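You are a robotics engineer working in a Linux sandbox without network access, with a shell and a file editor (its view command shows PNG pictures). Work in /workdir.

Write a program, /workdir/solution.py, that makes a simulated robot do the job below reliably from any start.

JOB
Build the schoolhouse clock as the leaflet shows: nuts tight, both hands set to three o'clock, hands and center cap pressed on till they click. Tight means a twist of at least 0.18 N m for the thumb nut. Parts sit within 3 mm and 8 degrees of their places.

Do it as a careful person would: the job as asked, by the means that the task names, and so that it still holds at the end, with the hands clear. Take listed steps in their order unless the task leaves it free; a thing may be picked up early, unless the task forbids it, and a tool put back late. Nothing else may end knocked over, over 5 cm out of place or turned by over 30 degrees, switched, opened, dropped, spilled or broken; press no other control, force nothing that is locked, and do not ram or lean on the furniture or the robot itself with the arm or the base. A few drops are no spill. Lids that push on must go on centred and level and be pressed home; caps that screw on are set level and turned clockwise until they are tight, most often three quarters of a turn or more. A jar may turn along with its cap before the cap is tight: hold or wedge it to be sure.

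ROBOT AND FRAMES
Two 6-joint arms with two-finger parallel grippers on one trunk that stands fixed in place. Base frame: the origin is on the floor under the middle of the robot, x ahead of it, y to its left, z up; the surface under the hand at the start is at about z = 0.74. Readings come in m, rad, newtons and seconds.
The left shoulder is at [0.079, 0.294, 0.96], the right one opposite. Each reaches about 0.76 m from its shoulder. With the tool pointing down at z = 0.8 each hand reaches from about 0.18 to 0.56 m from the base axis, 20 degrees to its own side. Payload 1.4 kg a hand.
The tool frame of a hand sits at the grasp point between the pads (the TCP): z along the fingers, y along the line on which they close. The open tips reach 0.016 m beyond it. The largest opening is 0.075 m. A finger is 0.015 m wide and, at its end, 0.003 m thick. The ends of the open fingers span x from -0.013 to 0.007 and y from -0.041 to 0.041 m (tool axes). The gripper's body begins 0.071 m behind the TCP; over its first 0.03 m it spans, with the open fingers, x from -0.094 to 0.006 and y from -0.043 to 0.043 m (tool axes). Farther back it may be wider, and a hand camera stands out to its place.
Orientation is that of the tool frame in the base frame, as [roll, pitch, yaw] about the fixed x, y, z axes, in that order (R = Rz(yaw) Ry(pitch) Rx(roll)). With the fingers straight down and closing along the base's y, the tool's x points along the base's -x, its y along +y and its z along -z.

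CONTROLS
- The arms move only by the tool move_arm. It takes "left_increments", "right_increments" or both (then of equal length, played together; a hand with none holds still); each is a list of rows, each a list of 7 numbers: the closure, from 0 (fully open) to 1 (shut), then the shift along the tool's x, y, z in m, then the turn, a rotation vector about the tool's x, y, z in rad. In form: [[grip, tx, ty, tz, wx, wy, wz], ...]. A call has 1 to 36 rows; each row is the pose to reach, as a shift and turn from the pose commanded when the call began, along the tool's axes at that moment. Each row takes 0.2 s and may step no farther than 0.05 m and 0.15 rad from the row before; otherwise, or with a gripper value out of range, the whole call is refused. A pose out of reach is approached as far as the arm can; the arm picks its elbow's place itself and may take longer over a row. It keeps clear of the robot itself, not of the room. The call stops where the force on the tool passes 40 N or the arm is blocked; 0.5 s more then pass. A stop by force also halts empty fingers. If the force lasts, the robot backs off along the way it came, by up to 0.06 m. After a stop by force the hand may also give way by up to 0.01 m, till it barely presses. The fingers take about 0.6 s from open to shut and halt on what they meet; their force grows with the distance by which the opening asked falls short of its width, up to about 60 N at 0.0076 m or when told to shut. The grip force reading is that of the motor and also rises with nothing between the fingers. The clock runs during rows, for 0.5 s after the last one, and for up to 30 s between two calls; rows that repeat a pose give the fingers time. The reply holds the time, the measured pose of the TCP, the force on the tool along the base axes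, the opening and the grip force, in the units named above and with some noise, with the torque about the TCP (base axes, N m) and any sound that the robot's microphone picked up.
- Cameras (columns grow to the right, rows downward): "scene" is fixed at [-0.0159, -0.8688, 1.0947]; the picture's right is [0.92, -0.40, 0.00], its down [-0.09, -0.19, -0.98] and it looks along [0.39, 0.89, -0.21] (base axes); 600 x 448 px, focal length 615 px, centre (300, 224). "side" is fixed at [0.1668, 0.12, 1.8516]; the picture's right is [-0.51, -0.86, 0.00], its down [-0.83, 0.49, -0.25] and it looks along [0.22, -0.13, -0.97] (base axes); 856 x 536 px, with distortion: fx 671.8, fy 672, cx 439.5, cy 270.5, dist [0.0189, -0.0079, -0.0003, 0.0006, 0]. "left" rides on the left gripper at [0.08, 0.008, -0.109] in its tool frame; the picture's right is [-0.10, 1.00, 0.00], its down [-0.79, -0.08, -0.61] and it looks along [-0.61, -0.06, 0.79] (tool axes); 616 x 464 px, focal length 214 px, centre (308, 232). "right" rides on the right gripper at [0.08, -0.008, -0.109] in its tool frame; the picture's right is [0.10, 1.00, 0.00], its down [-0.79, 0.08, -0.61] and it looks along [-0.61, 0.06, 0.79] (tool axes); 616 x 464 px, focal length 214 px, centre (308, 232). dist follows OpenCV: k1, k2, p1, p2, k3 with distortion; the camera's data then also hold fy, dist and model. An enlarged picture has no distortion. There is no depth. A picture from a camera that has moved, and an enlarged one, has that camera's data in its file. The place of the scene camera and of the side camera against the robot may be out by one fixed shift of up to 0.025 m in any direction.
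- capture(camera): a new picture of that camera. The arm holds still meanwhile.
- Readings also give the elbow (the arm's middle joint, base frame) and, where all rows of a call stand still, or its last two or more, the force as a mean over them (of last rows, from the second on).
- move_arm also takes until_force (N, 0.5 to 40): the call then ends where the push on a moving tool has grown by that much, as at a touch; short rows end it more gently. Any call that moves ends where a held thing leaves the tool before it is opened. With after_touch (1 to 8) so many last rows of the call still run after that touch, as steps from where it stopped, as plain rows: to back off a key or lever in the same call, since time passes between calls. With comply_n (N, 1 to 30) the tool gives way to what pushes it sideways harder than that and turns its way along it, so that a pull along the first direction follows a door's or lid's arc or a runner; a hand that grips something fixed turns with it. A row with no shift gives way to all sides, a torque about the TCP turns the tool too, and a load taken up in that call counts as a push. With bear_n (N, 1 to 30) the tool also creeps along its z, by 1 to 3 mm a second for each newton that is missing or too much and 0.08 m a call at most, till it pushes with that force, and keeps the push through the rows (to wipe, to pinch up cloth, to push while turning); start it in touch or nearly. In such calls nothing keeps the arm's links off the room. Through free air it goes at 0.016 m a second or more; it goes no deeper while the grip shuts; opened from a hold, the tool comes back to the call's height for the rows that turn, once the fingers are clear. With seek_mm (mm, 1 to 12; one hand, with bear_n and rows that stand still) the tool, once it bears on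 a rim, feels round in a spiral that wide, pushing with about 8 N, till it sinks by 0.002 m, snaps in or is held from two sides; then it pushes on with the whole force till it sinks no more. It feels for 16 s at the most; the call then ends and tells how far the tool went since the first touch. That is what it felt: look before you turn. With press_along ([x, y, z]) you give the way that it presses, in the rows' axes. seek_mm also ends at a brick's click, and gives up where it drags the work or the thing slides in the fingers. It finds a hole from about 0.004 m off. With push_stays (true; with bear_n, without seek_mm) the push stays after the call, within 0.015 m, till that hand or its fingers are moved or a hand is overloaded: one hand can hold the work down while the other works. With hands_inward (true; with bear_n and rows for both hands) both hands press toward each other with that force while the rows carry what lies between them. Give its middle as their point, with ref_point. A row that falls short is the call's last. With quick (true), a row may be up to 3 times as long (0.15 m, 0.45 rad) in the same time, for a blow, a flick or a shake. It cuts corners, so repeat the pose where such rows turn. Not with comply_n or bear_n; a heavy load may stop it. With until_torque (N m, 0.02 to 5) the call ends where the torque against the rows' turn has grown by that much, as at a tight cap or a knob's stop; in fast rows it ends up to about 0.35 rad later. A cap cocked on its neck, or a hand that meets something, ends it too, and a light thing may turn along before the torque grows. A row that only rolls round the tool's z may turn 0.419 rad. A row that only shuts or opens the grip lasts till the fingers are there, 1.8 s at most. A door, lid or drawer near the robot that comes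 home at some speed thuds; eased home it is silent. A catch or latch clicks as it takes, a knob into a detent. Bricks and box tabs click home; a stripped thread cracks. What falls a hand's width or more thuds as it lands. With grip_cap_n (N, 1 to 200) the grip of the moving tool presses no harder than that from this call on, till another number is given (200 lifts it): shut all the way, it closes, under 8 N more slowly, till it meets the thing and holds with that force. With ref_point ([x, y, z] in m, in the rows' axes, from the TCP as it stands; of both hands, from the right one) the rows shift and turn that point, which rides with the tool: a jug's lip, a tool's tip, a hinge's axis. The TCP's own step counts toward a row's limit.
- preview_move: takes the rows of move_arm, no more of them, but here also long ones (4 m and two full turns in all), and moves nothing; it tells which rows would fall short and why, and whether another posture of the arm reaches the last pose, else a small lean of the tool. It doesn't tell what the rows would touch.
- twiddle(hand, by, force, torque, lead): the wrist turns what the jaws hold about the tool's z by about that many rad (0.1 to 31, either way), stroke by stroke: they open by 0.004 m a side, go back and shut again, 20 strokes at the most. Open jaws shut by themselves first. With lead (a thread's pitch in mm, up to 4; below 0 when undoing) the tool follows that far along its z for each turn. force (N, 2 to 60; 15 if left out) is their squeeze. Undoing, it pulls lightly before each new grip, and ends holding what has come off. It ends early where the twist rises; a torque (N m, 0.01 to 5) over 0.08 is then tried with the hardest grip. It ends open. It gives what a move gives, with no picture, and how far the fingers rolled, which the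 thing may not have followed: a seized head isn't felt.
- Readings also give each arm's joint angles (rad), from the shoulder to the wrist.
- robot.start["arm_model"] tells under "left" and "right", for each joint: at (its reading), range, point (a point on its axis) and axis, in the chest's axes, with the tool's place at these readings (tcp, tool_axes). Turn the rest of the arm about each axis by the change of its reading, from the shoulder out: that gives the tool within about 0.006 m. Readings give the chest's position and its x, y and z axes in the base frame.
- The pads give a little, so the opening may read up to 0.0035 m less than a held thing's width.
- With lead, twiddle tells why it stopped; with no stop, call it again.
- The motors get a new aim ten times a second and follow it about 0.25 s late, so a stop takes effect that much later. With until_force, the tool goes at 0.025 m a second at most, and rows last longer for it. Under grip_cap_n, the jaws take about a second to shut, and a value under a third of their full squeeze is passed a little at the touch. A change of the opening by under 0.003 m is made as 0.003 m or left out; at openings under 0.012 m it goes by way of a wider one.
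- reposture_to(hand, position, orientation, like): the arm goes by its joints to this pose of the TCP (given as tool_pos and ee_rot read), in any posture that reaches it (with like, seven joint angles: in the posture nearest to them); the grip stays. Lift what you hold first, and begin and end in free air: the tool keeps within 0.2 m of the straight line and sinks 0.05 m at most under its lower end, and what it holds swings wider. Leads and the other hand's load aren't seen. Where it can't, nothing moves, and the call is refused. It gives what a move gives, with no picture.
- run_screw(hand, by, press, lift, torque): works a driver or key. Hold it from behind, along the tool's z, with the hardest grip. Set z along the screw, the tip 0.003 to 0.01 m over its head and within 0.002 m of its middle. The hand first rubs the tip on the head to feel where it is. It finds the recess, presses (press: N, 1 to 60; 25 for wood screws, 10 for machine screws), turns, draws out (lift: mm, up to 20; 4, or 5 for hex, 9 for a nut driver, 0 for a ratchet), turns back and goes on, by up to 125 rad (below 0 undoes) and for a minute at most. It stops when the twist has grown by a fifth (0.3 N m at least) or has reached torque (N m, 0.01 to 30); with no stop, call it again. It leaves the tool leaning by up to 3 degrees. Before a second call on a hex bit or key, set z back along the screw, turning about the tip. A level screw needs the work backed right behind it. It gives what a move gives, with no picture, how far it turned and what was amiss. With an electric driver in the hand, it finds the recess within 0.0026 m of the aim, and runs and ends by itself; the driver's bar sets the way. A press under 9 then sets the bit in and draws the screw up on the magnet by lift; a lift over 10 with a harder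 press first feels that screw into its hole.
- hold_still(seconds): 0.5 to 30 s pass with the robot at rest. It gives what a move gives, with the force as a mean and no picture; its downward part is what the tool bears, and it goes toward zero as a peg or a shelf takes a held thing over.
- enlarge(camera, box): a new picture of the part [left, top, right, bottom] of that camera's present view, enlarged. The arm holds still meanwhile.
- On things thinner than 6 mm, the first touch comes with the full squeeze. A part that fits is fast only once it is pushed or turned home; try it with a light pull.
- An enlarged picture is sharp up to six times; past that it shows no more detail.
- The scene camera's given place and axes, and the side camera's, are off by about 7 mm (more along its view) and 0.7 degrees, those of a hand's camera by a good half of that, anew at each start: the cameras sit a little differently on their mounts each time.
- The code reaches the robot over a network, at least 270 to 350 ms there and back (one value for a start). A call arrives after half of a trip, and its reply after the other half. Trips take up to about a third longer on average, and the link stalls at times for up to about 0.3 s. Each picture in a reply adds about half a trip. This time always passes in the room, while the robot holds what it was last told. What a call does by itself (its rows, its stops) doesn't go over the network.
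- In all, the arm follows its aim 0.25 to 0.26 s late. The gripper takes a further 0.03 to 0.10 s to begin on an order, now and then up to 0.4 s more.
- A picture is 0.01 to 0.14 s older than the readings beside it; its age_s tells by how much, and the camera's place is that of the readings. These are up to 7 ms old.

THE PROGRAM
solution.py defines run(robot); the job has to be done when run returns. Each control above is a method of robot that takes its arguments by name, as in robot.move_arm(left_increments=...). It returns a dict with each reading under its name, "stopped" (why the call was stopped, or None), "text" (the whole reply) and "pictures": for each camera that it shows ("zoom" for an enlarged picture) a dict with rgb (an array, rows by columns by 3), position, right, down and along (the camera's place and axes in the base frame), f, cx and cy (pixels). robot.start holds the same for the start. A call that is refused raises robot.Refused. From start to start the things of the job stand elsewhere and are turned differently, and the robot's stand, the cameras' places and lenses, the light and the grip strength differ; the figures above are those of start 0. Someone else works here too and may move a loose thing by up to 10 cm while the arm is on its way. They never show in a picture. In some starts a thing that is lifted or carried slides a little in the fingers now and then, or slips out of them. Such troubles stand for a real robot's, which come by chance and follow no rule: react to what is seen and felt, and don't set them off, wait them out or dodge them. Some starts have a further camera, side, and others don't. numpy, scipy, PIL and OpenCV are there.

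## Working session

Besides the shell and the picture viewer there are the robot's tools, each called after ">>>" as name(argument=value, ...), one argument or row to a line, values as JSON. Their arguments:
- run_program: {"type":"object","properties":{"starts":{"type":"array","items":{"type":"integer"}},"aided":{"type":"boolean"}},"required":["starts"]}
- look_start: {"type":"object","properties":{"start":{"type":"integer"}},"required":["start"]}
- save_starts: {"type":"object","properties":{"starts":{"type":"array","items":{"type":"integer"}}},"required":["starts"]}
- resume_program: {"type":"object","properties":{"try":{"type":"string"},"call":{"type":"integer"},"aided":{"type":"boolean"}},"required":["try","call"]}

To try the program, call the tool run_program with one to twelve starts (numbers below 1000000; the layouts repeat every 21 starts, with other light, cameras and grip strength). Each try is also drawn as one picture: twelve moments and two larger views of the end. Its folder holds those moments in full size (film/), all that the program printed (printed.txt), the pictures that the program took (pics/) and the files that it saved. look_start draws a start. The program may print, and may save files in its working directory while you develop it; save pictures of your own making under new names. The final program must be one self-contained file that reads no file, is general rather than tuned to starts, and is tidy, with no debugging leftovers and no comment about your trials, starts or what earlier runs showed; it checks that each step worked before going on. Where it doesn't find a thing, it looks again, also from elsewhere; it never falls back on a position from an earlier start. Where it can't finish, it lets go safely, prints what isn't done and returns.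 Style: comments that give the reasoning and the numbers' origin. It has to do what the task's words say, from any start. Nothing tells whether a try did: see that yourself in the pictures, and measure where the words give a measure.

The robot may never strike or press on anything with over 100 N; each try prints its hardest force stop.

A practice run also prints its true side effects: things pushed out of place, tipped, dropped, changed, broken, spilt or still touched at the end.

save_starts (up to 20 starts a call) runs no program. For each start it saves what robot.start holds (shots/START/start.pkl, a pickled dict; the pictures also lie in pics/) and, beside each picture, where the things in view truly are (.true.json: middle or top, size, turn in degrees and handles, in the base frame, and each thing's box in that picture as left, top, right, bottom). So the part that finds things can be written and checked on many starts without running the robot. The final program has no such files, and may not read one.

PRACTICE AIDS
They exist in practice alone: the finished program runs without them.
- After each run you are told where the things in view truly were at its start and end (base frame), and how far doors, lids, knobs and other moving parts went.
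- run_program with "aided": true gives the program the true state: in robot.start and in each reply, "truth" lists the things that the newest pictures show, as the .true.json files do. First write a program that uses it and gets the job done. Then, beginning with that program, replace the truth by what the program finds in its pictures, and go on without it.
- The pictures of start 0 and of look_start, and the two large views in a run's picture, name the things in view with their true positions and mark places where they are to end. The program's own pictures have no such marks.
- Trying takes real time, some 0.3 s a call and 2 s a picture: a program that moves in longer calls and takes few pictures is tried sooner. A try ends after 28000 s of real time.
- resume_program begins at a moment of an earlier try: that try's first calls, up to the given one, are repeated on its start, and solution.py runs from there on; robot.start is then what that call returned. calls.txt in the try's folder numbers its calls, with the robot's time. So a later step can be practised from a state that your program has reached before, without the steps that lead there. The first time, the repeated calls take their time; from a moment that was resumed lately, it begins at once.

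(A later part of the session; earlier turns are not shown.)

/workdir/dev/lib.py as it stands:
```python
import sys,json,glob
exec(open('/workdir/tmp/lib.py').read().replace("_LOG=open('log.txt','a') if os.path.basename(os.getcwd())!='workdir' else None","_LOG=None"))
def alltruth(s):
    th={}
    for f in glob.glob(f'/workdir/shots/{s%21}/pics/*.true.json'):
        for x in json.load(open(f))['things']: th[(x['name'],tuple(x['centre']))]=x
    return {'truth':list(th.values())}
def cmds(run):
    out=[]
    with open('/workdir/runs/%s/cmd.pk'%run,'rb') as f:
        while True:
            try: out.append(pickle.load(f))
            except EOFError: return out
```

```bash
cd /workdir; cat src/i_moves.py
```

```text
# -------------------------------------------------------------- manoeuvres

class Fitting:
    """Brings what a hand holds down onto its pin or stud.  Heights are in mm.

    Every move leaves the joints somewhere in their slack, about 0.6 mm from
    where they should be, but the readings tell where.  So the part is tapped
    on lightly, again and again, wherever the hole is most likely to be.
    """

    GRID = (np.indices((61, 61)).transpose(1, 2, 0) - 30) * 0.1

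    def __init__(self, bench, arm, part, place, turn):
        self.bench, self.arm, self.part = bench, arm, part
        self.place, self.turn = np.array(place, float), turn
        self.hover, self.entry, self.final = SEATS[part.name][2:]
        self.wanted = np.zeros(2)          # where to land, from place
        self.lead = np.zeros(3)            # x, y and turn added to the aim
        square = (self.GRID ** 2).sum(2)
        self.odds = np.exp(-square / (2 * 0.6 ** 2)) + 0.05 * np.exp(-square / (2 * 1.5 ** 2))
        self.taps, self.snaps = 0, arm.snaps

    def goal(self, height, turn=0.0):
        spot = np.r_[self.place + self.wanted + self.lead[:2], height] * MM
        return self.arm.tool_for(self.bench.back.pose @ shift(*spot)
                                 @ spin(self.turn + self.lead[2] + turn))

    def where(self):
        """The part's offset from its place, its height, and its turn from the right one."""
        T = inv(self.bench.back.pose) @ self.arm.tool @ self.arm.held
        turn = 0 if SEATS[self.part.name][1] is None else wrap(yaw_of(T) - self.turn)
        return T[:2, 3] / MM - self.place, T[2, 3] / MM, turn

    @property
    def height(self):
        return self.where()[1]

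    def move(self, heights, push=0.0, turns=0.0):
        self.arm.follow([self.goal(*row) for row in np.broadcast(heights, turns)], push=push)
        log("   at", *self.where(), "push", np.max(push), self.arm.reply[self.arm.side + "_ft_force"], said(self.arm.reply))  #dev

    def correct(self):
        """Most of a miss is chance, so only a part of it is made up for."""
        offset, _, turn = self.where()
        self.lead -= 0.35 * np.r_[offset - self.wanted, turn]

    def review(self, search=0.0):
        if self.part.name != "dial":       # which hides the back
            self.bench.see_clock(self.arm, search)
        if self.arm.load:
            self.bench.see_load(self.arm)

    def descend(self, height):
        """Go down in stages; False if something is in the way."""
        while self.height > height + 2.5:
            low = max(self.height - 12, height)
            self.move(np.linspace(self.height, low, 4)[1:])
            if self.height > low + 4.5:
                return False
            self.correct()
            if low == height:
                break
        return True

    def tap(self):
        """Lift a little and land with about 3 N."""
        level = self.entry if self.descend(self.entry + 5) else self.height
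        if self.taps % 4 == 0:
            self.review()
        self.taps += 1
        self.move(level + np.array([5, 5, 3, 1.5, 0, -1.5, -3]), (0, 0, 0, 0, 0, 1, 2))
        return self.where()[0]

    def rule_out(self, offset, catch):
        """The hole is hardly within catch (mm) of this offset; aim where it now may be."""
        self.odds *= 1 - 0.85 * (norm(self.GRID - offset, axis=2) < catch)
        self.wanted = self.GRID[least(-ndimage.gaussian_filter(self.odds, 5))]

    def find_hole(self):
        # Press fits have next to no lead-in; bores that turn have a millimetre.
        catch = 0.4 if self.part.name in PRESSED else 0.8
        for _ in range(45):
            offset = self.tap()
            if self.height < self.entry - 2:
                log("CAUGHT", self.part.name, self.taps, offset, "in tool", (inv(self.arm.tool) @ self.bench.back.pose)[:2, :2] @ offset)  #dev
                self.wanted = offset
                return
            self.correct()
            self.rule_out(offset, catch)
        raise Trouble(f"the {self.part.name} does not find its place")

    def land(self, within):
        """Tap till the landing is this close (mm) to where it should be."""
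        for k in range(12):
            offset = self.tap()
            if norm(offset - self.wanted) < within * (1 + 0.1 * k):
                break
            self.correct()
        return offset

    def slide_home(self):
        """Lower a gear or the dial, and wiggle it where teeth meet end on or it jams."""
        self.descend(self.final + 4)
        pitch = 0.2 if LOOKS[self.part.name][2] else 0.02
        for turn in (0, 0.5, 1, 1.5, 0.5, -0.5, -1, -1.5, 0, 1, 2, 0, -2, 0):
            self.move([max(self.height - 4, self.final - 1)] * 2, 2, turn * pitch)
            if self.height < self.final + 1.8:
                return
        raise Trouble(f"the {self.part.name} does not go down")

    def press(self):
        """Push harder and harder till the click, but not till the fingers slide (25 N)."""
        level = max(self.height, self.final)
        for push in np.arange(4, 20, 1.5):
            self.move([level], push)
            # The arm gives 0.14 mm to the newton more than its motors tell.
            if self.arm.snaps > self.snaps or self.height + 0.14 * push < self.final - 1.5:
                break


class Builder(Planner):

    axle = np.zeros(2)

    # Handling loose parts

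    def close_in(self, arm, T, within=0.002):
        """Go the last bit to T, to within a finger's tolerance."""
        for _ in range(3):
            arm.settle(T, 0.006)
            miss = (arm.tool - T)[:3, 3]
            log("   close in", miss * 1e3)  #dev
            if norm(miss) < within:
                break
        if miss[2] > 0.004 or norm(miss) > 0.007:
            raise Trouble("something is in the fingers' way")

    def grip(self, arm, part, T, H):
        """Take hold of the part, whose pose is T, with the grasp H."""
        self.close_in(arm, T @ H)
        arm.grasp, arm.held = H, inv(arm.tool) @ T
        arm.held[1, 3] = 0                 # the fingers centre it
        arm.set_fingers(0)
        log("grip", part.name, arm.width * 1e3)  #dev
        if not arm.holds(part):
            raise Trouble(f"the fingers missed the {part.name}")

    def pick(self, arm, part, yaw, tilt):
        log("PICK", part.name, arm.side, yaw, tilt)  #dev
        H, planned, room = grasp(part.name, yaw, tilt), yaw_of(part.pose), headroom(part.name)

        def phase():
            """A round part is taken as planned, whichever way its teeth stand."""
            return spin(part.name in ROUND and planned - yaw_of(part.pose))

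        self.shunned.append((arm, part.pose @ H))
        self.rest(arm.partner)
        self.go(arm, shift(z=room + 0.01) @ part.pose @ H, opening_for(part.name))
        self.watch(arm)
        self.locate(arm, part, 0.012)
        arm.settle(shift(z=room) @ part.pose @ phase() @ H)
        self.locate(arm, part, 0.004)
        self.grip(arm, part, part.pose, phase() @ H)
        arm.grasp, arm.load, part.pose = H, part, None
        arm.rise(0.022)
        self.see_load(arm)

    def let_go(self, arm, rise, wider=0.012):
        arm.ease()
        arm.set_fingers(arm.width + wider)
        arm.load = None
        arm.rise(rise)

    def put(self, arm, T):
        log("PUT", arm.load.name, mm(T))  #dev
        part = arm.load
        self.go(arm, arm.tool_for(shift(z=0.025) @ T))
        self.watch(arm)
        arm.settle(arm.tool_for(shift(z=0.025) @ T))
        self.see_load(arm)
        arm.follow([arm.tool_for(shift(z=z * MM) @ T) for z in (18, 12, 7, 4, 2, 0, -2, -3)])
        part.pose = on_table(arm.tool @ arm.held)
        self.let_go(arm, headroom(part.name) + 0.003)
        self.locate(arm, part, 0.008)

    def carry(self, part, arm, yaw, tilt, T):
        self.pick(arm, part, yaw, tilt)
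        self.put(arm, T)

    def prepare(self, part, seats):
        """Set the part down elsewhere, if need be, till one grasp takes it to its seat.

        Gives that grasp's arm, yaw and tilt, and the turn it will have on the seat.
        """
        for left in (3, 2, 1, 0):
            picks = self.pick_efforts(part)
            direct = chain(picks, seats)[:, :, :None if part.name in ROUND else 1]
            staged, move = np.inf, None
            if left and direct.min() > STAGING + 0.6:
                staged, move = self.plan_staging(part, picks, seats)
            log("PLAN", part.name, "pick", picks.min(), "seat", seats.min(), "direct", direct.min(), "staged", staged)  #dev
            if staged < direct.min():
                self.carry(part, *move)
            elif np.isfinite(direct.min()):
                a, yaw, turn, tilt = least(direct)
                return self.arms[a], YAWS[yaw], TILTS[tilt], YAWS[turn]
            else:
                break
        raise Trouble(f"the {part.name} cannot be reached")

    # Placing the clock

    def set_up(self):
        """Clear the station and put the back there, turned as suits the dial."""
        self.station = self.plan_station()
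        clock = pose(self.back.pose[:3, :3], np.r_[self.station, TABLE])
        bare = self.obstacles(self.parts, resting=True)
        for part in self.parts[2:]:
            if self.in_the_way(part, self.station):
                seats = self.seat_efforts(part.name, clock, obstacles=bare)
                _, move = self.plan_staging(part, self.pick_efforts(part), seats)
                if move is None:
                    raise Trouble(f"the {part.name} cannot be moved out of the way")
                self.carry(part, *move)
        there = self.efforts("back", clock, self.obstacles([self.back], resting=True),
                             headroom("back") + 0.01)
        onward = chain(self.pick_efforts(self.dial), self.seat_efforts("dial", clock, obstacles=bare))
        total = (chain(self.pick_efforts(self.back), there)
                 + (np.minimum(onward.min((0, 1, 3)), 10) + 0.05 * np.abs(wrap(YAWS)))[:, None])
        log("BACK", total.min())  #dev
        if not np.isfinite(total.min()):
            raise Trouble("the back cannot be reached")
        a, yaw, turn, tilt = least(total)
        self.carry(self.back, self.arms[a], YAWS[yaw], TILTS[tilt], clock @ spin(YAWS[turn]))

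    def slide_clock(self, clock):
        """Turn and shift the clock on the table, by the dial's ring."""
        log("SLIDE", mm(clock))  #dev
        seat = self.dial.seat
        obstacles = self.obstacles([p for p in self.parts if p is self.back or p.seat is not None],
                                   resting=True)
        total = sum(self.efforts("dial", on_table(T) @ seat, obstacles, 0.045) + TILTS
                    for T in (self.back.pose, clock))
        if not np.isfinite(total.min()):
            raise Trouble("the clock cannot be reached")
        a, yaw, tilt = least(total)
        arm, H = self.arms[a], grasp("dial", YAWS[yaw], TILTS[tilt])
        self.come_over(arm, seat @ H, 0.045, opening_for("dial"))
        self.grip(arm, self.dial, self.back.pose @ seat, H)
        start, tool = self.back.pose, arm.tool
        # Of the two ways round, take the one that the wrist can go.
        a, b = arm.joints(tool), arm.joints(clock @ seat @ H)
        rough = (b - a)[[0, 5]].sum()
        angle = rough + wrap(yaw_of(clock) - yaw_of(start) - rough)
        way_there = np.r_[(clock - start)[:2, 3], 0]
        steps = 3 + int(max(abs(angle) / 0.1, norm(way_there) / 0.008))
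        poses = [pose(about(2, t * angle) @ start[:3, :3], start[:3, 3] + t * way_there)
                 for t in np.linspace(0, 1, steps)]
        arm.follow([T @ inv(start) @ tool for T in poses])
        self.back.pose = on_table(arm.tool @ inv(tool) @ start)
        self.let_go(arm, 0.045)
        self.see_clock(arm)

    def come_over(self, arm, T, rise, opening):
        """Bring the empty hand to rest above the tool pose T of the clock's frame."""
        self.rest(arm.partner)
        self.go(arm, shift(z=rise) @ self.back.pose @ T, opening)
        self.see_clock(arm)
        arm.settle(shift(z=rise) @ self.back.pose @ T)
        self.see_clock(arm, 0)

    # Fitting

    def approach(self, fitting):
        arm = fitting.arm
        self.go(arm, fitting.goal(fitting.hover))
        fitting.review(0.015)
        arm.settle(fitting.goal(fitting.hover))

    def see_axle(self, arm):
        """Where (mm) the gears' tubes stand against the dial, which has play on its studs."""
        view = arm.look(corners(AXLE, self.back.pose), 1.6)
        T, _ = match(view, AXLE, self.back.pose, 0.004)
        T, share = fit(view, AXLE, T, (0.002, 0.002) + (1e-4,) * 4, (12, 8, 4, 3))
        snap("axle", view, (AXLE, T))  #dev
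        offset = (inv(self.back.pose) @ T)[:2, 3] / MM
        log("AXLE", share, offset)  #dev
        return offset if share > 0.5 and norm(offset) < 2 else np.zeros(2)

    def bring(self, part):
        """Fetch a gear, the dial, a hand or the cap, and get it started on its pin or studs."""
        place, turn, _, _, final = SEATS[part.name]
        arm, yaw, tilt, more = self.prepare(part, self.seat_efforts(part.name, self.back.pose))
        turn = (turn or 0) + more
        if part.name in ("dial", "hour hand"):
            # These hide what they go on, so the hand looks first, from where it will be.
            T = shift(z=final * MM) @ grasp(part.name, yaw, tilt)
            self.come_over(arm, T, 0.042, opening_for(part.name))
        if part.name == "hour hand":
            self.axle = self.see_axle(arm)
        if part.name in PRESSED:
            place = self.axle
        self.pick(arm, part, yaw, tilt)
        fitting = Fitting(self, arm, part, place, turn)
        if part.name == "double gear":     # its wheel only just clears the minute gear's tube
            fitting.wanted = np.array([4.0, 0])
        self.approach(fitting)
        fitting.descend(fitting.entry + 6)
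        fitting.wanted = np.zeros(2)
        fitting.find_hole()
        part.seat = shift(*np.r_[place, final] * MM) @ spin(turn)
        return fitting

    def visit(self, part):
        """Bring a hand over a part that is on the clock; gives the arm and a grasp."""
        efforts = self.seat_efforts(part.name, self.back.pose) + self.graspable(part.name)
        if not np.isfinite(efforts.min()):
            raise Trouble(f"the {part.name} cannot be reached on the clock")
        a, yaw, tilt = least(efforts)
        arm, H = self.arms[a], grasp(part.name, YAWS[yaw], TILTS[tilt])
        _, turn, hover, _, final = SEATS[part.name]
        self.come_over(arm, pose(about(2, turn or 0), part.seat[:3, 3]) @ H, (hover - final) * MM,
                       opening_for(part.name))
        return arm, H

    def take_again(self, part):
        """Grip a part that is on its pin, but too high or turned wrong."""
        arm, H = self.visit(part)
        turn = SEATS[part.name][1]
        T = part.seat @ self.see_fitted(arm, part)
        self.grip(arm, part, self.back.pose @ (pose(p=T[:3, 3]) if turn is None else T), H)
        arm.load = part
        fitting = Fitting(self, arm, part, part.seat[:2, 3] / MM, turn or 0)
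        fitting.review()
        for _ in range(3):
            _, height, wrong = fitting.where()
            fitting.move(height, 0, np.linspace(wrong, 0, 4))
        return fitting

    def fit_part(self, part):
        """Put a gear, the dial, a hand or the cap on, and see that it sits."""
        fitting = self.bring(part) if part.seat is None else self.take_again(part)
        arm, snaps = fitting.arm, fitting.snaps
        if part.name not in PRESSED:
            fitting.slide_home()
        elif not part.fast:
            fitting.descend(fitting.final + 3)
            fitting.press()
        if part.name in ROUND:
            part.seat = pose(p=part.seat[:3, 3]) @ spin(
                yaw_of(inv(self.back.pose) @ arm.tool @ arm.held))
        part.fast |= arm.snaps > snaps
        self.let_go(arm, (fitting.hover - fitting.final) * MM, 0.008)
        if part.name in PRESSED and not part.fast:
            self.tamp(arm, part)
        self.inspect(arm, part)

    def tamp(self, arm, part):
        """Press a hub home with the fingertips on its rim, where they cannot slide down."""
        arm.set_fingers(PRESSED[part.name])
        self.see_clock(arm)
        rim = self.back.pose @ part.seat @ self.see_fitted(arm, part)
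        rim = apply(rim, (0, 0, corners(part.shape, np.eye(4))[:, 2].max() + TIP_Z))
        T, snaps = pose(tool_axes(yaw_of(arm.tool @ DOWN)), rim), arm.snaps
        self.close_in(arm, shift(z=0.005) @ T, 0.001)
        # The arm stops at 40 N as read, of which its friction may be 5.
        for push in np.arange(5, 36, 2.5):
            arm.follow([T, T], push=push)
            log("   tamp", push, mm(inv(T) @ arm.tool), arm.reply[arm.side + "_ft_force"], said(arm.reply))  #dev
            part.fast = arm.snaps > snaps
            if part.fast:
                break
        arm.ease()
        arm.rise(0.03)
        if not part.fast:
            raise Trouble(f"the {part.name} does not click")
        arm.set_fingers(opening_for(part.name))

    def see_fitted(self, arm, part):
        """A fitted part's pose against its seat; one that is not there has to be sought."""
        if part is self.dial:              # the clock's pose has just been taken from it
            return shift(z=self.back.pose[2, 3] - TABLE)
        for turn in (0.9, -1.8, 0):
            seat = self.back.pose @ part.seat
            T, share = self.measure(arm.look(corners(part.shape, seat), 1.7), part, seat, 0.006,
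                                    (0.0005, 0.0005, 0.004, 0.002, 0.002, 0.2))
            log("FITTED", part.name, share, mm(inv(seat) @ T))  #dev
            if share > 0.35:
                return inv(seat) @ T
            if turn:
                self.go(arm, lookout(arm, seat[:3, 3], np.sign(turn) * 0.9, 0.2, 0.08))
                self.see_clock(arm)
        part.seat, part.fast = None, False
        raise Trouble(f"the {part.name} is not on the clock")

    def inspect(self, arm, part):
        """The task allows 3 mm and 8 degrees; half of that angle is left for backlash."""
        self.see_clock(arm)
        T = self.see_fitted(arm, part)
        if T[2, 3] > (0.006 if part is self.dial else 0.003):
            raise Trouble(f"the {part.name} sits too high")
        if part.name.endswith("hand") and abs(yaw_of(T)) > 4 * DEG:
            raise Trouble(f"the {part.name} does not point to three o'clock")
        part.done = True

    def hold_down(self, arm, T):
        """Press on the dial at T (clock frame); else the clock would turn along with a nut."""
        self.shunned.append((arm, self.back.pose @ T))
        self.come_over(arm, T, 0.025, 0)
        T = self.back.pose @ T
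        arm.follow([shift(z=z * MM) @ T for z in (18, 12, 7, 3, 0, 0, 0, 0)],
                   push=(0, 0, 0, 0, 2, 7, 13, HOLD_PUSH))
        log("HOLD", mm(inv(T) @ arm.tool), arm.reply[arm.side + "_ft_force"])  #dev

    def fit_nut(self):
        """Screw the handiest nut onto the handiest free stud, or go on with a loose one."""
        nuts = [part for part in self.parts if part.name == "nut"]
        taken = {tuple(np.round(nut.seat[:2, 3] / MM, 1)): nut
                 for nut in nuts if nut.seat is not None}
        posts = ([post for post in taken if not taken[post].done]
                 or [post for post in POSTS if post not in taken])
        plan = self.plan_nut(posts, [0])
        log("NUT", plan[0], getattr(self, "best_gap", 0) * 1e3)  #dev
        if plan[0] > STAGING + 0.6:
            turned = self.plan_nut(posts, wrap(YAWS[1:]))
            log("NUT turned", turned[0], self.best_gap * 1e3)  #dev
            if turned[0] < plan[0]:
                self.slide_clock(turned[1])
                plan = self.plan_nut(posts, [0])
        if not np.isfinite(plan[0]):
            raise Trouble("no stud can be reached")
        _, clock, post, arm, hold = plan
        hold, nut = inv(clock) @ hold, taken.get(post)
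        stud = apply(clock, np.r_[post, STUD_TOP] * MM)
        if nut is None:
            seats = np.full((2, 24, len(TILTS)), np.inf)
            seats[self.arms.index(arm), :, 0] = 0
            nut = min((nut for nut in nuts if nut.seat is None),
                      key=lambda nut: chain(self.pick_efforts(nut), seats).min())
            _, yaw, _, _ = self.prepare(nut, seats)
            self.pick(arm, nut, yaw, 0)
            self.hold_down(arm.partner, hold)
            turn = arm.azimuth(stud) + arm.flaws[5] + STROKE - yaw - yaw_of(clock)
            self.start_nut(Fitting(self, arm, nut, post, turn))
        else:
            self.hold_down(arm.partner, hold)
            self.go(arm, stroke_poses(arm, stud + (0, 0, 0.02), 0), NUT_OPENING)
            self.see_clock(arm)
            arm.glide(stroke_poses(arm, apply(self.back.pose, nut.seat[:3, 3] + (0, 0, 0.006)), 0))
        self.screw_down(arm, nut)
        self.let_go(arm, 0.03)
        arm.partner.ease()
        self.inspect(arm, nut)
        self.rest(arm)
        arm.partner.rise(0.03)

    def start_nut(self, fitting):
        """Turn the nut on the stud's end till a light pull no longer lifts it."""
        arm, turns = fitting.arm, np.linspace(0, -2 * STROKE, 28)
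        self.approach(fitting)
        for _ in range(6):
            offset = fitting.land(0.6)
            fitting.move(fitting.entry - 2, 1.5, turns)
            low = fitting.height
            fitting.move(low + np.array([1, 4, 7]), 0, turns[-1])
            log("STARTED?", offset, low, fitting.height)  #dev
            if fitting.height < low + 3.5:
                fitting.part.seat = shift(*np.r_[fitting.place, fitting.final] * MM)
                fitting.part.strokes = 1
                fitting.move([low], 0, turns[-1])
                arm.load = None
                return
            fitting.move(fitting.entry + 7, 0, turns[::-1])
            fitting.rule_out(offset, 0.8)
        raise Trouble("the nut does not take the thread")

    def screw_down(self, arm, nut):
        """Turn the nut, stroke by stroke, till it is tight."""
        twists = [0]
        for stroke in range(16):           # it takes six turns, or eleven strokes
            arm.play([arm.reading], NUT_OPENING)
            # With the tips 4 mm over its seat, the fingers have the nut at any height.
            tips = apply(self.back.pose, nut.seat[:3, 3] + (0, 0, 0.004))
            arm.follow(stroke_poses(arm, tips + (0, 0, 0.002),
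                                    np.linspace(arm.joints(arm.reading)[5], STROKE, 13)), quick=True)
            self.see_clock(arm, 0)
            T = pose(p=apply(self.back.pose, nut.seat[:3, 3]))
            self.grip(arm, nut, T, inv(T) @ stroke_poses(arm, T[:3, 3] + (0, 0, 0.004), STROKE))
            poses = [arm.tool @ arm.held @ spin(turn) @ inv(arm.held)
                     for turn in np.linspace(0, -2 * STROKE, 28)[1:]]
            while poses:
                # Once the nut is down, the twist grows by 0.02 N m with each row.
                rows = 3 if twists[-1] > 0.09 else 9 if nut.strokes > 5 else 27
                arm.follow(poses[:rows])
                poses = poses[rows:]
                twists.append(arm.reply[arm.side + "_wrist_torque"][2])
                log("   twist", stroke, len(poses), twists[-1], "lag", (arm.joints(arm.reading) - arm.joints(arm.aim))[5] * 1e3, arm.reply[arm.side + "_ft_force"], said(arm.reply))  #dev
                if np.mean(twists[-2:]) > TIGHT or np.mean(twists[-8:]) > 0.8 * TIGHT:
                    return
            nut.strokes += 1
        raise Trouble("the nut does not get tight")
```

```bash
cd /workdir; cat src/b_models.py src/e_sight.py; cat dev/dry.py
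```

```text
# ------------------------------------------------------------------ shapes
# A shape is a list of convex pieces (corner points, material), bottom first,
# so that painting them in order gives the view from above.  Sizes are in mm,
# measured in enlarged pictures of the kit.  The origin is under the bore; on
# the back and the dial +y is twelve o'clock and +x three o'clock.

def circle(diameter, z, centre=(0, 0), corners=48):
    a = np.arange(corners) * 2 * np.pi / corners
    r = diameter / 2 * (1 + (np.pi / corners) ** 2 / 3)     # same mean radius
    return np.c_[centre[0] + r * np.cos(a), centre[1] + r * np.sin(a),
                 np.full(corners, z)] * MM


def cylinder(diameter, z0, z1, chamfer=0.0, centre=(0, 0)):
    return np.vstack([circle(diameter, z0, centre), circle(diameter, z1 - chamfer, centre),
                      circle(diameter - 2 * chamfer, z1, centre)])


def prism(corners, z0, z1):
    return np.array([(x, y, z) for z in (z0, z1) for x, y in corners]) * MM


def wheel(teeth, root, tip, widths, height):
    """The root disc and the teeth; widths are at a tooth's foot, middle, tip."""
    radii = (root / 2 - 0.5, (root + tip) / 4, tip / 2)
    tooth = prism([(r, s * w / 2) for r, w in zip(radii, widths) for s in (-1, 1)], 0, height)
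    return [tooth @ about(2, 2 * np.pi * k / teeth) for k in range(teeth)] + [
        cylinder(root, 0, height)]


def clock_hand(hub, stem, neck, barb, tip):
    return [prism([(x, s * stem / 2) for x in (hub / 2 - 2, neck) for s in (-1, 1)], 0, 2.65),
            prism([(neck, -barb / 2), (tip, 0), (neck, barb / 2)], 0, 2.65),
            cylinder(hub, 0, 8.3, 0.55)]


def coloured(pieces, material):
    return [(piece, material) for piece in pieces]


def moved(shape, T):
    return [(apply(T, piece), material) for piece, material in shape]


POSTS = ((0, 84.7), (57.5, -57.5), (-57.5, -57.5))
SHORT_PIN = (32.25, 0)
PLATE_TOP, POST_TOP, STUD_TOP, SHORT_PIN_TOP, LONG_PIN_TOP = 8.1, 24.2, 34.8, 23.4, 61.2
DIAL_TOP = 4.0

BACK_PLATE = coloured([prism([(-72.2, -72.3), (72.2, -72.3), (72.2, 63.6), (-72.2, 63.6)],
                             0, PLATE_TOP),
                       prism([(-78.3, 63.6), (78.3, 63.6), (0, 114.4)], 0, PLATE_TOP)], "wood")
BACK_POSTS = [(cylinder(15.9, PLATE_TOP, POST_TOP, 0, c), "post") for c in POSTS]
STUDS = [(cylinder(6, POST_TOP, STUD_TOP, 0.9, c), "steel") for c in POSTS]
PINS = [(cylinder(4.9, PLATE_TOP, SHORT_PIN_TOP, 0.8, SHORT_PIN), "steel"),
        (cylinder(5.9, PLATE_TOP, LONG_PIN_TOP, 0.9), "steel")]

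SHAPES = {
    "back": BACK_PLATE + BACK_POSTS + STUDS + PINS,
    "minute gear": coloured(wheel(10, 12.2, 18.85, (2.2, 2.4, 0.7), 6.6)
                            + [cylinder(11.9, 6.6, 38), cylinder(9.8, 38, 45.95)], "yellow"),
    "double gear": coloured(wheel(30, 44.65, 51.15, (3.7, 2.45, 0.8), 6.05)
                            + [cylinder(13, 6, 15)], "green"),
    "hour gear": coloured(wheel(32, 47.8, 54.35, (3.7, 2.45, 0.85), 6.05)
                          + [cylinder(21, 6, 22), cylinder(18.1, 22, 30.5, 0.5)], "blue"),
    "dial": [(prism([(-72.6, -72.6), (72.6, -72.6), (72.6, 62.2), (-72.6, 62.2)],
                    DIAL_TOP, DIAL_TOP), "red"),
             (prism([(-81.2, 62.2), (81.2, 62.2), (0, 114.9)], DIAL_TOP, DIAL_TOP), "roof"),
             # The printed face is a little taller than wide.
             (circle(126.8, DIAL_TOP, (0, -0.2)) * (1, 1.0334, 1), "yellow"),
             (circle(122.2, DIAL_TOP, (0, -0.2)) * (1, 1.0334, 1), "white"),
             (cylinder(50, DIAL_TOP, 12), "unseen")],
    "nut": [(cylinder(25.9, 0, 10, 0.4), "dark")],
    "hour hand": coloured(clock_hand(27, 9.05, 26.35, 14.95, 39.3), "red"),
    "minute hand": coloured(clock_hand(19.95, 6.3, 44.55, 12.25, 57.4), "blue"),
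    "cap": [(cylinder(17.1, 0, 10.4, 2.0), "yellow")],
}

# What stands out of the dial once the gears are on, in the back's frame.  The
# hour gear's tube is blue on blue there and shows no edge.
AXLE = [(cylinder(18.1, 36.6, 45, 0.5), "unseen"),
        (cylinder(11.9, 45, 46.1), "yellow"), (cylinder(9.8, 46.1, 54.05), "yellow"),
        (cylinder(5.9, 54.05, LONG_PIN_TOP, 0.9), "unseen")]

TIP_Z = 0.016      # the fingers' ends, along the tool's z


def finger_shape(opening):
    """Both fingers and the gripper's body, in the tool frame."""
    shape = []
    for side in (-1, 1):
        def section(z, rear, front_thickness, rear_thickness):
            x, y = 6.5 + 0.0094 * (16 - z), opening / MM / 2 + 0.028 * (16 - z)
            return [(x, side * y, z), (x, side * (y + front_thickness), z),
                    (rear, side * y, z), (rear, side * (y + rear_thickness), z)]
        end, knee = section(16, -6.0, 2.96, 2.96), section(-10.2, -28.0, 6.73, 6.73)
        middle = section(-30, -41.6, 14.2, 11.4)
        root = section(-50, -94, 24, 24) + section(-71, -94, 27, 27)
        shape += [(np.array(end + knee) * MM, "dark"), (np.array(knee + middle) * MM, "dark"),
                  (np.array(middle + root) * MM, "unseen")]
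    body = [(x, y) for x in (-94, 7) for y in (-52, 52)]
    return shape + [(prism(body, -101, -68), "unseen"),
                    (cylinder(84, -150, -101, 0, (-44, 0)), "unseen")]


# --------------------------------------------------------------- measuring
# For each part: the material to look for, the number of turns to try in the
# first match, and its teeth.
LOOKS = {
    "back": ("wood", 24, 0), "dial": ("red", 24, 0),
    "minute gear": ("yellow", 1, 10), "double gear": ("green", 1, 30),
    "hour gear": ("blue", 1, 32), "nut": ("dark", 1, 0),
    "hour hand": ("red", 24, 0), "minute hand": ("blue", 36, 0), "cap": ("yellow", 1, 0),
}
LARGE = ("back", "dial")
REACH = 0.80       # nothing farther from both shoulders can belong to the job


def find_mount(arm):
    """Place the camera against the open fingers, which it always sees; True if done."""
    fingers = finger_shape(arm.width)
    view = arm.look(apply(arm.tool, [(x, y, z) for x in (-0.02, 0.01) for y in (-0.045, 0.045)
                                     for z in (-0.012, TIP_Z)]), 1.25)
    view.hidden[:] = 0
    results = []
    # The given place is least sure along the line of sight.
    for depth in (0, -8, 8):
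        T = shift(*view.T[:3, 2] * depth * MM) @ arm.tool
        T, _ = match(view, fingers, T, 0.012, plane=view.T[:3, 2])
        results.append(fit(view, fingers, T, [4 * MM] * 3 + [0.007] * 3, (30, 16, 8, 4, 3)))
    T, share = max(results, key=lambda result: result[1])
    snap("fingers", view, (fingers, T))  #dev
    log("mount", [round(r[1], 2) for r in results], mm(inv(arm.tool) @ T))  #dev
    if share > 0.8:
        arm.mount = inv(T) @ view.T
    return share > 0.8


def blobs(view, name, level=TABLE):
    """Places where a patch of the part's colour and about its size is seen."""
    shape, material = SHAPES[name], LOOKS[name][0]
    is_material = np.array([False] + [m == material for _, m in shape])
    points = corners(shape, np.eye(4))
    mask = (likeness(material, view.rgb) > 0.5) & (view.hidden == 0)
    _, _, stats, centres = cv2.connectedComponentsWithStats(mask.astype(np.uint8))
    for area, uv in zip(stats[1:, cv2.CC_STAT_AREA], centres[1:]):
        if area < 8:
            continue
        T = shift(*view.on_plane(uv, level + 0.3 * points[:, 2].max())[:2], level)
        if np.hypot(T[0, 3] - 0.06, abs(T[1, 3]) - 0.3) > REACH:
            continue
        box = np.ptp(view.pixels(apply(T, points)), axis=0).prod()
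        if 0.03 * box < area < 1.6 * box:
            if 0.35 < area / max(is_material[view.labels(shape, T)].sum(), 1) < 1.75:
                yield T


def place_in(view, name, T, search, sigma, turns=None, shape=None):
    """A part's pose from one picture and a guess; also how well it fits (0..1).

    The guess may be off by search (m) and by these turns (any turn if None).
    """
    _, steps, teeth = LOOKS[name]
    shape, large = shape or SHAPES[name], name in LARGE
    guesses = [T]
    if turns is None and steps > 1:
        T, score = match(view, shape, T, search, np.arange(steps) * 2 * np.pi / steps)
        if score < 0:
            return T, 0.0
        # A house looks much the same after a quarter turn, so all four are fitted.
        guesses = [T @ spin(k * np.pi / 2) for k in range(4 if large else 1)]
        search, turns = (0.03 if large else 0), (0, -0.1, 0.1)
    results = []
    for T in guesses:
        if search > 5 * MM:
            T, _ = match(view, shape, T, search, turns or (0,))
        T, score = match(view, shape, T, 4 * MM)
        if score < 0.05:
            results.append((T, 0.0))
            continue
        reaches = (30, 20, 12, 8, 4, 3) if large else (12, 8, 4, 3)
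        results += [fit(view, shape, T @ spin(k * np.pi / 2 / max(teeth, 1)), sigma, reaches)
                    for k in range(4 if teeth else 1)]
    return max(results, key=lambda result: result[1])


class Calibration:
    """Learns the arms' flaws from how one thing that lies flat on the table looks.

    Every picture tells the camera's height and lean, and since the thing stays
    where it is, two pictures also tell the rest.
    """

    def __init__(self, arms):
        self.arms = arms
        self.sightings = []

    def add(self, arm, T):
        """T is the pose that the arm has just measured; gives it corrected."""
        seen = inv(arm.tool @ arm.mount) @ T
        self.sightings.append((self.arms.index(arm), arm.joints(arm.reading), seen))
        flaws = least_squares(self.misfit, np.concatenate([a.flaws for a in self.arms]),
                              loss="soft_l1", f_scale=3.0, x_scale=np.tile(FLAWS_SIGMA, 2),
                              max_nfev=20).x
        for a, own in zip(self.arms, flaws.reshape(2, -1)):
            a.flaws = own
        return arm.tool @ arm.mount @ seen

    def misfit(self, flaws):
        flaws, rows = flaws.reshape(2, -1), []
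        for k, q, seen in self.sightings:
            arm = self.arms[k]
            T = forward(arm.base, q + arm.errors(q, flaws[k])) @ arm.mount @ seen
            rows.append([T[2, 3] - TABLE, T[0, 2], T[1, 2], T[0, 3], T[1, 3], yaw_of(T)])
        rows = np.array(rows)
        rows[:, 3:] = wrap(rows[:, 3:] - rows[0, 3:])
        rows[:, 3:] -= rows[:, 3:].mean(0)
        return np.r_[((flaws - FLAWS) / FLAWS_SIGMA).ravel(),
                     (rows / (MM, 0.005, 0.005, MM, MM, 0.005)).ravel()]


def lookout(arm, point, roll=0.0, tilt=0.0, distance=0.15):
    """A tool pose from which the point shows just before the fingertips.

    The tool leans further where the arm would not reach otherwise.
    """
    for tilt in np.arange(tilt, 1.0, 0.05):
        R = tool_axes(arm.azimuth(point), tilt) @ about(2, -roll)
        T = pose(R, np.asarray(point) - R @ (0.03, 0, distance))
        if inverse(arm.base, T)[1] > 0.03:
            break
    return T


def outlook(arm, inward, radius, tilt, height):
    """A tool pose high over the table, swung towards the robot's middle by inward."""
    azimuth = -np.sign(arm.base[1]) * inward
    return pose(tool_axes(azimuth, tilt), np.r_[arm.base[:2], TABLE + height]
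                + about(2, azimuth) @ (radius, 0, 0))
# planner dry run: python3 dev/dry.py [-v] files...
exec(open('/workdir/dev/lib.py').read())
VERB='-v' in sys.argv
_log=log; out=[]
def log(*a):
    if VERB: _log(*a)
    if a[0]=='station': out.append('st(%.2f,%.2f) c%.1f n%.2f f%.2f'%(*a[1],a[2],a[3],a[4]))
    if a[0]=='go' and -1e9<a[3]<-6: 
        arm,poses,room,needed,ob,op,pts=job.why; k=np.argmin(room-needed); c,r=hand_balls(op); P=np.vstack([apply(poses[k],c),pts[k]]); rr=np.r_[r,np.zeros(len(pts[k]))]
        d=ob.distance(arm,P)-rr; b=np.argmin(d)
        out.append('\n   !go%.0f [%d/%d room %.0f need %.0f ball %s at %s d %.0f ends %.0f %.0f wall %s]\n  '%(a[3],k,len(poses),room[k]*1e3,needed[k]*1e3,(c[b]*1e3).round() if b<len(c) else 'load',(P[b]*1e3).round(),d[b]*1e3,room[0]*1e3,room[-1]*1e3,ob.room.ends))
def checkpoint(*a): pass
class R: start=pickle.load(open('/workdir/shots/0/start.pkl','rb'))
SH={'minute gear':'mg','double gear':'dg','hour gear':'hg','dial':'D','nut':'n','hour hand':'hh','minute hand':'mh','cap':'c','back':'B'}
def put_at(arm,T): arm.reading=arm.aim=arm.nominal(T)
def travel(arm,stops,opening=None):
    put_at(arm,stops[-1])
    if opening is not None: arm.width=arm.opening=opening
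Arm.travel=travel
class Dry(Job):
    def pick(s,arm,part,yaw,tilt):
        H=grasp(part.name,yaw,tilt); s.rest(arm.partner); s.go(arm,shift(z=headroom(part.name)+.01)@part.pose@H,opening_for(part.name))
        put_at(arm,shift(z=.022)@part.pose@H); arm.load,arm.grasp,arm.held,part.pose=part,H,inv(H),None; arm.width=GRIPS[part.name][0]*MM
        out.append('%s:%s%d'%(SH[part.name],arm.side[0].upper(),round(tilt*10)))
    def put(s,arm,T):
        s.go(arm,arm.tool_for(shift(z=.025)@T)); p=arm.load; put_at(arm,arm.tool_for(shift(z=headroom(p.name))@T)); p.pose=T; arm.load=None; out[-1]+='>'
    def fit_part(s,part):
        place,turn,hover,_,final=SEATS[part.name]
        arm,yaw,tilt,more=s.prepare(part,s.seat_efforts(part.name,s.back.pose)); s.pick(arm,part,yaw,tilt)
        F=Fitting(s,arm,part,place,(turn or 0)+more); s.go(arm,F.goal(hover)); part.seat=shift(*np.r_[place,final]*MM)@spin(F.turn); arm.load=None; part.done=True
    def slide_clock(s,clock): out.append('TURN%d'%np.degrees(wrap(yaw_of(clock)-yaw_of(s.back.pose)))); s.back.pose=clock
    def hold_down(s,arm,T): s.rest(arm.partner); s.go(arm,shift(z=.025)@s.back.pose@T,0); out.append('gap%.0f'%(s.best_gap*1e3))
    def start_nut(s,F): s.go(F.arm,F.goal(F.hover)); F.part.seat=shift(*np.r_[F.place,28]*MM); F.arm.load=None
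    def screw_down(s,*a): pass
    def let_go(s,*a): pass
    def see_clock(s,*a): pass
    def inspect(s,arm,part): part.done=True
    def attempt(s,step,*a): s.shunned=[]; step(*a)
    def finish(s):
        for a in s.arms: s.rest(a)
Arm.rise=Arm.ease=lambda *a: None
for f in [a for a in sys.argv[1:] if a[0]!='-']:
    S=pickle.load(open(f,'rb')); job=Dry(R); out.clear(); t=time.time()
    for a,d in zip(job.arms,S['arms']): a.flaws=d['flaws']; put_at(a,outlook(a,*OUTLOOKS[0]))
    for p,d in zip(job.parts,S['parts']): p.pose=d[1] if isinstance(d,tuple) else d['pose']
    if S['room'] is None: continue
    job.room=Room.__new__(Room); job.room.__dict__.update(S['room'])
    try: job.build()
    except Trouble as e: out.append('TROUBLE '+str(e))
    print(f.split('/')[1],' '.join(out),'%.0fs'%(time.time()-t),flush=True)
```

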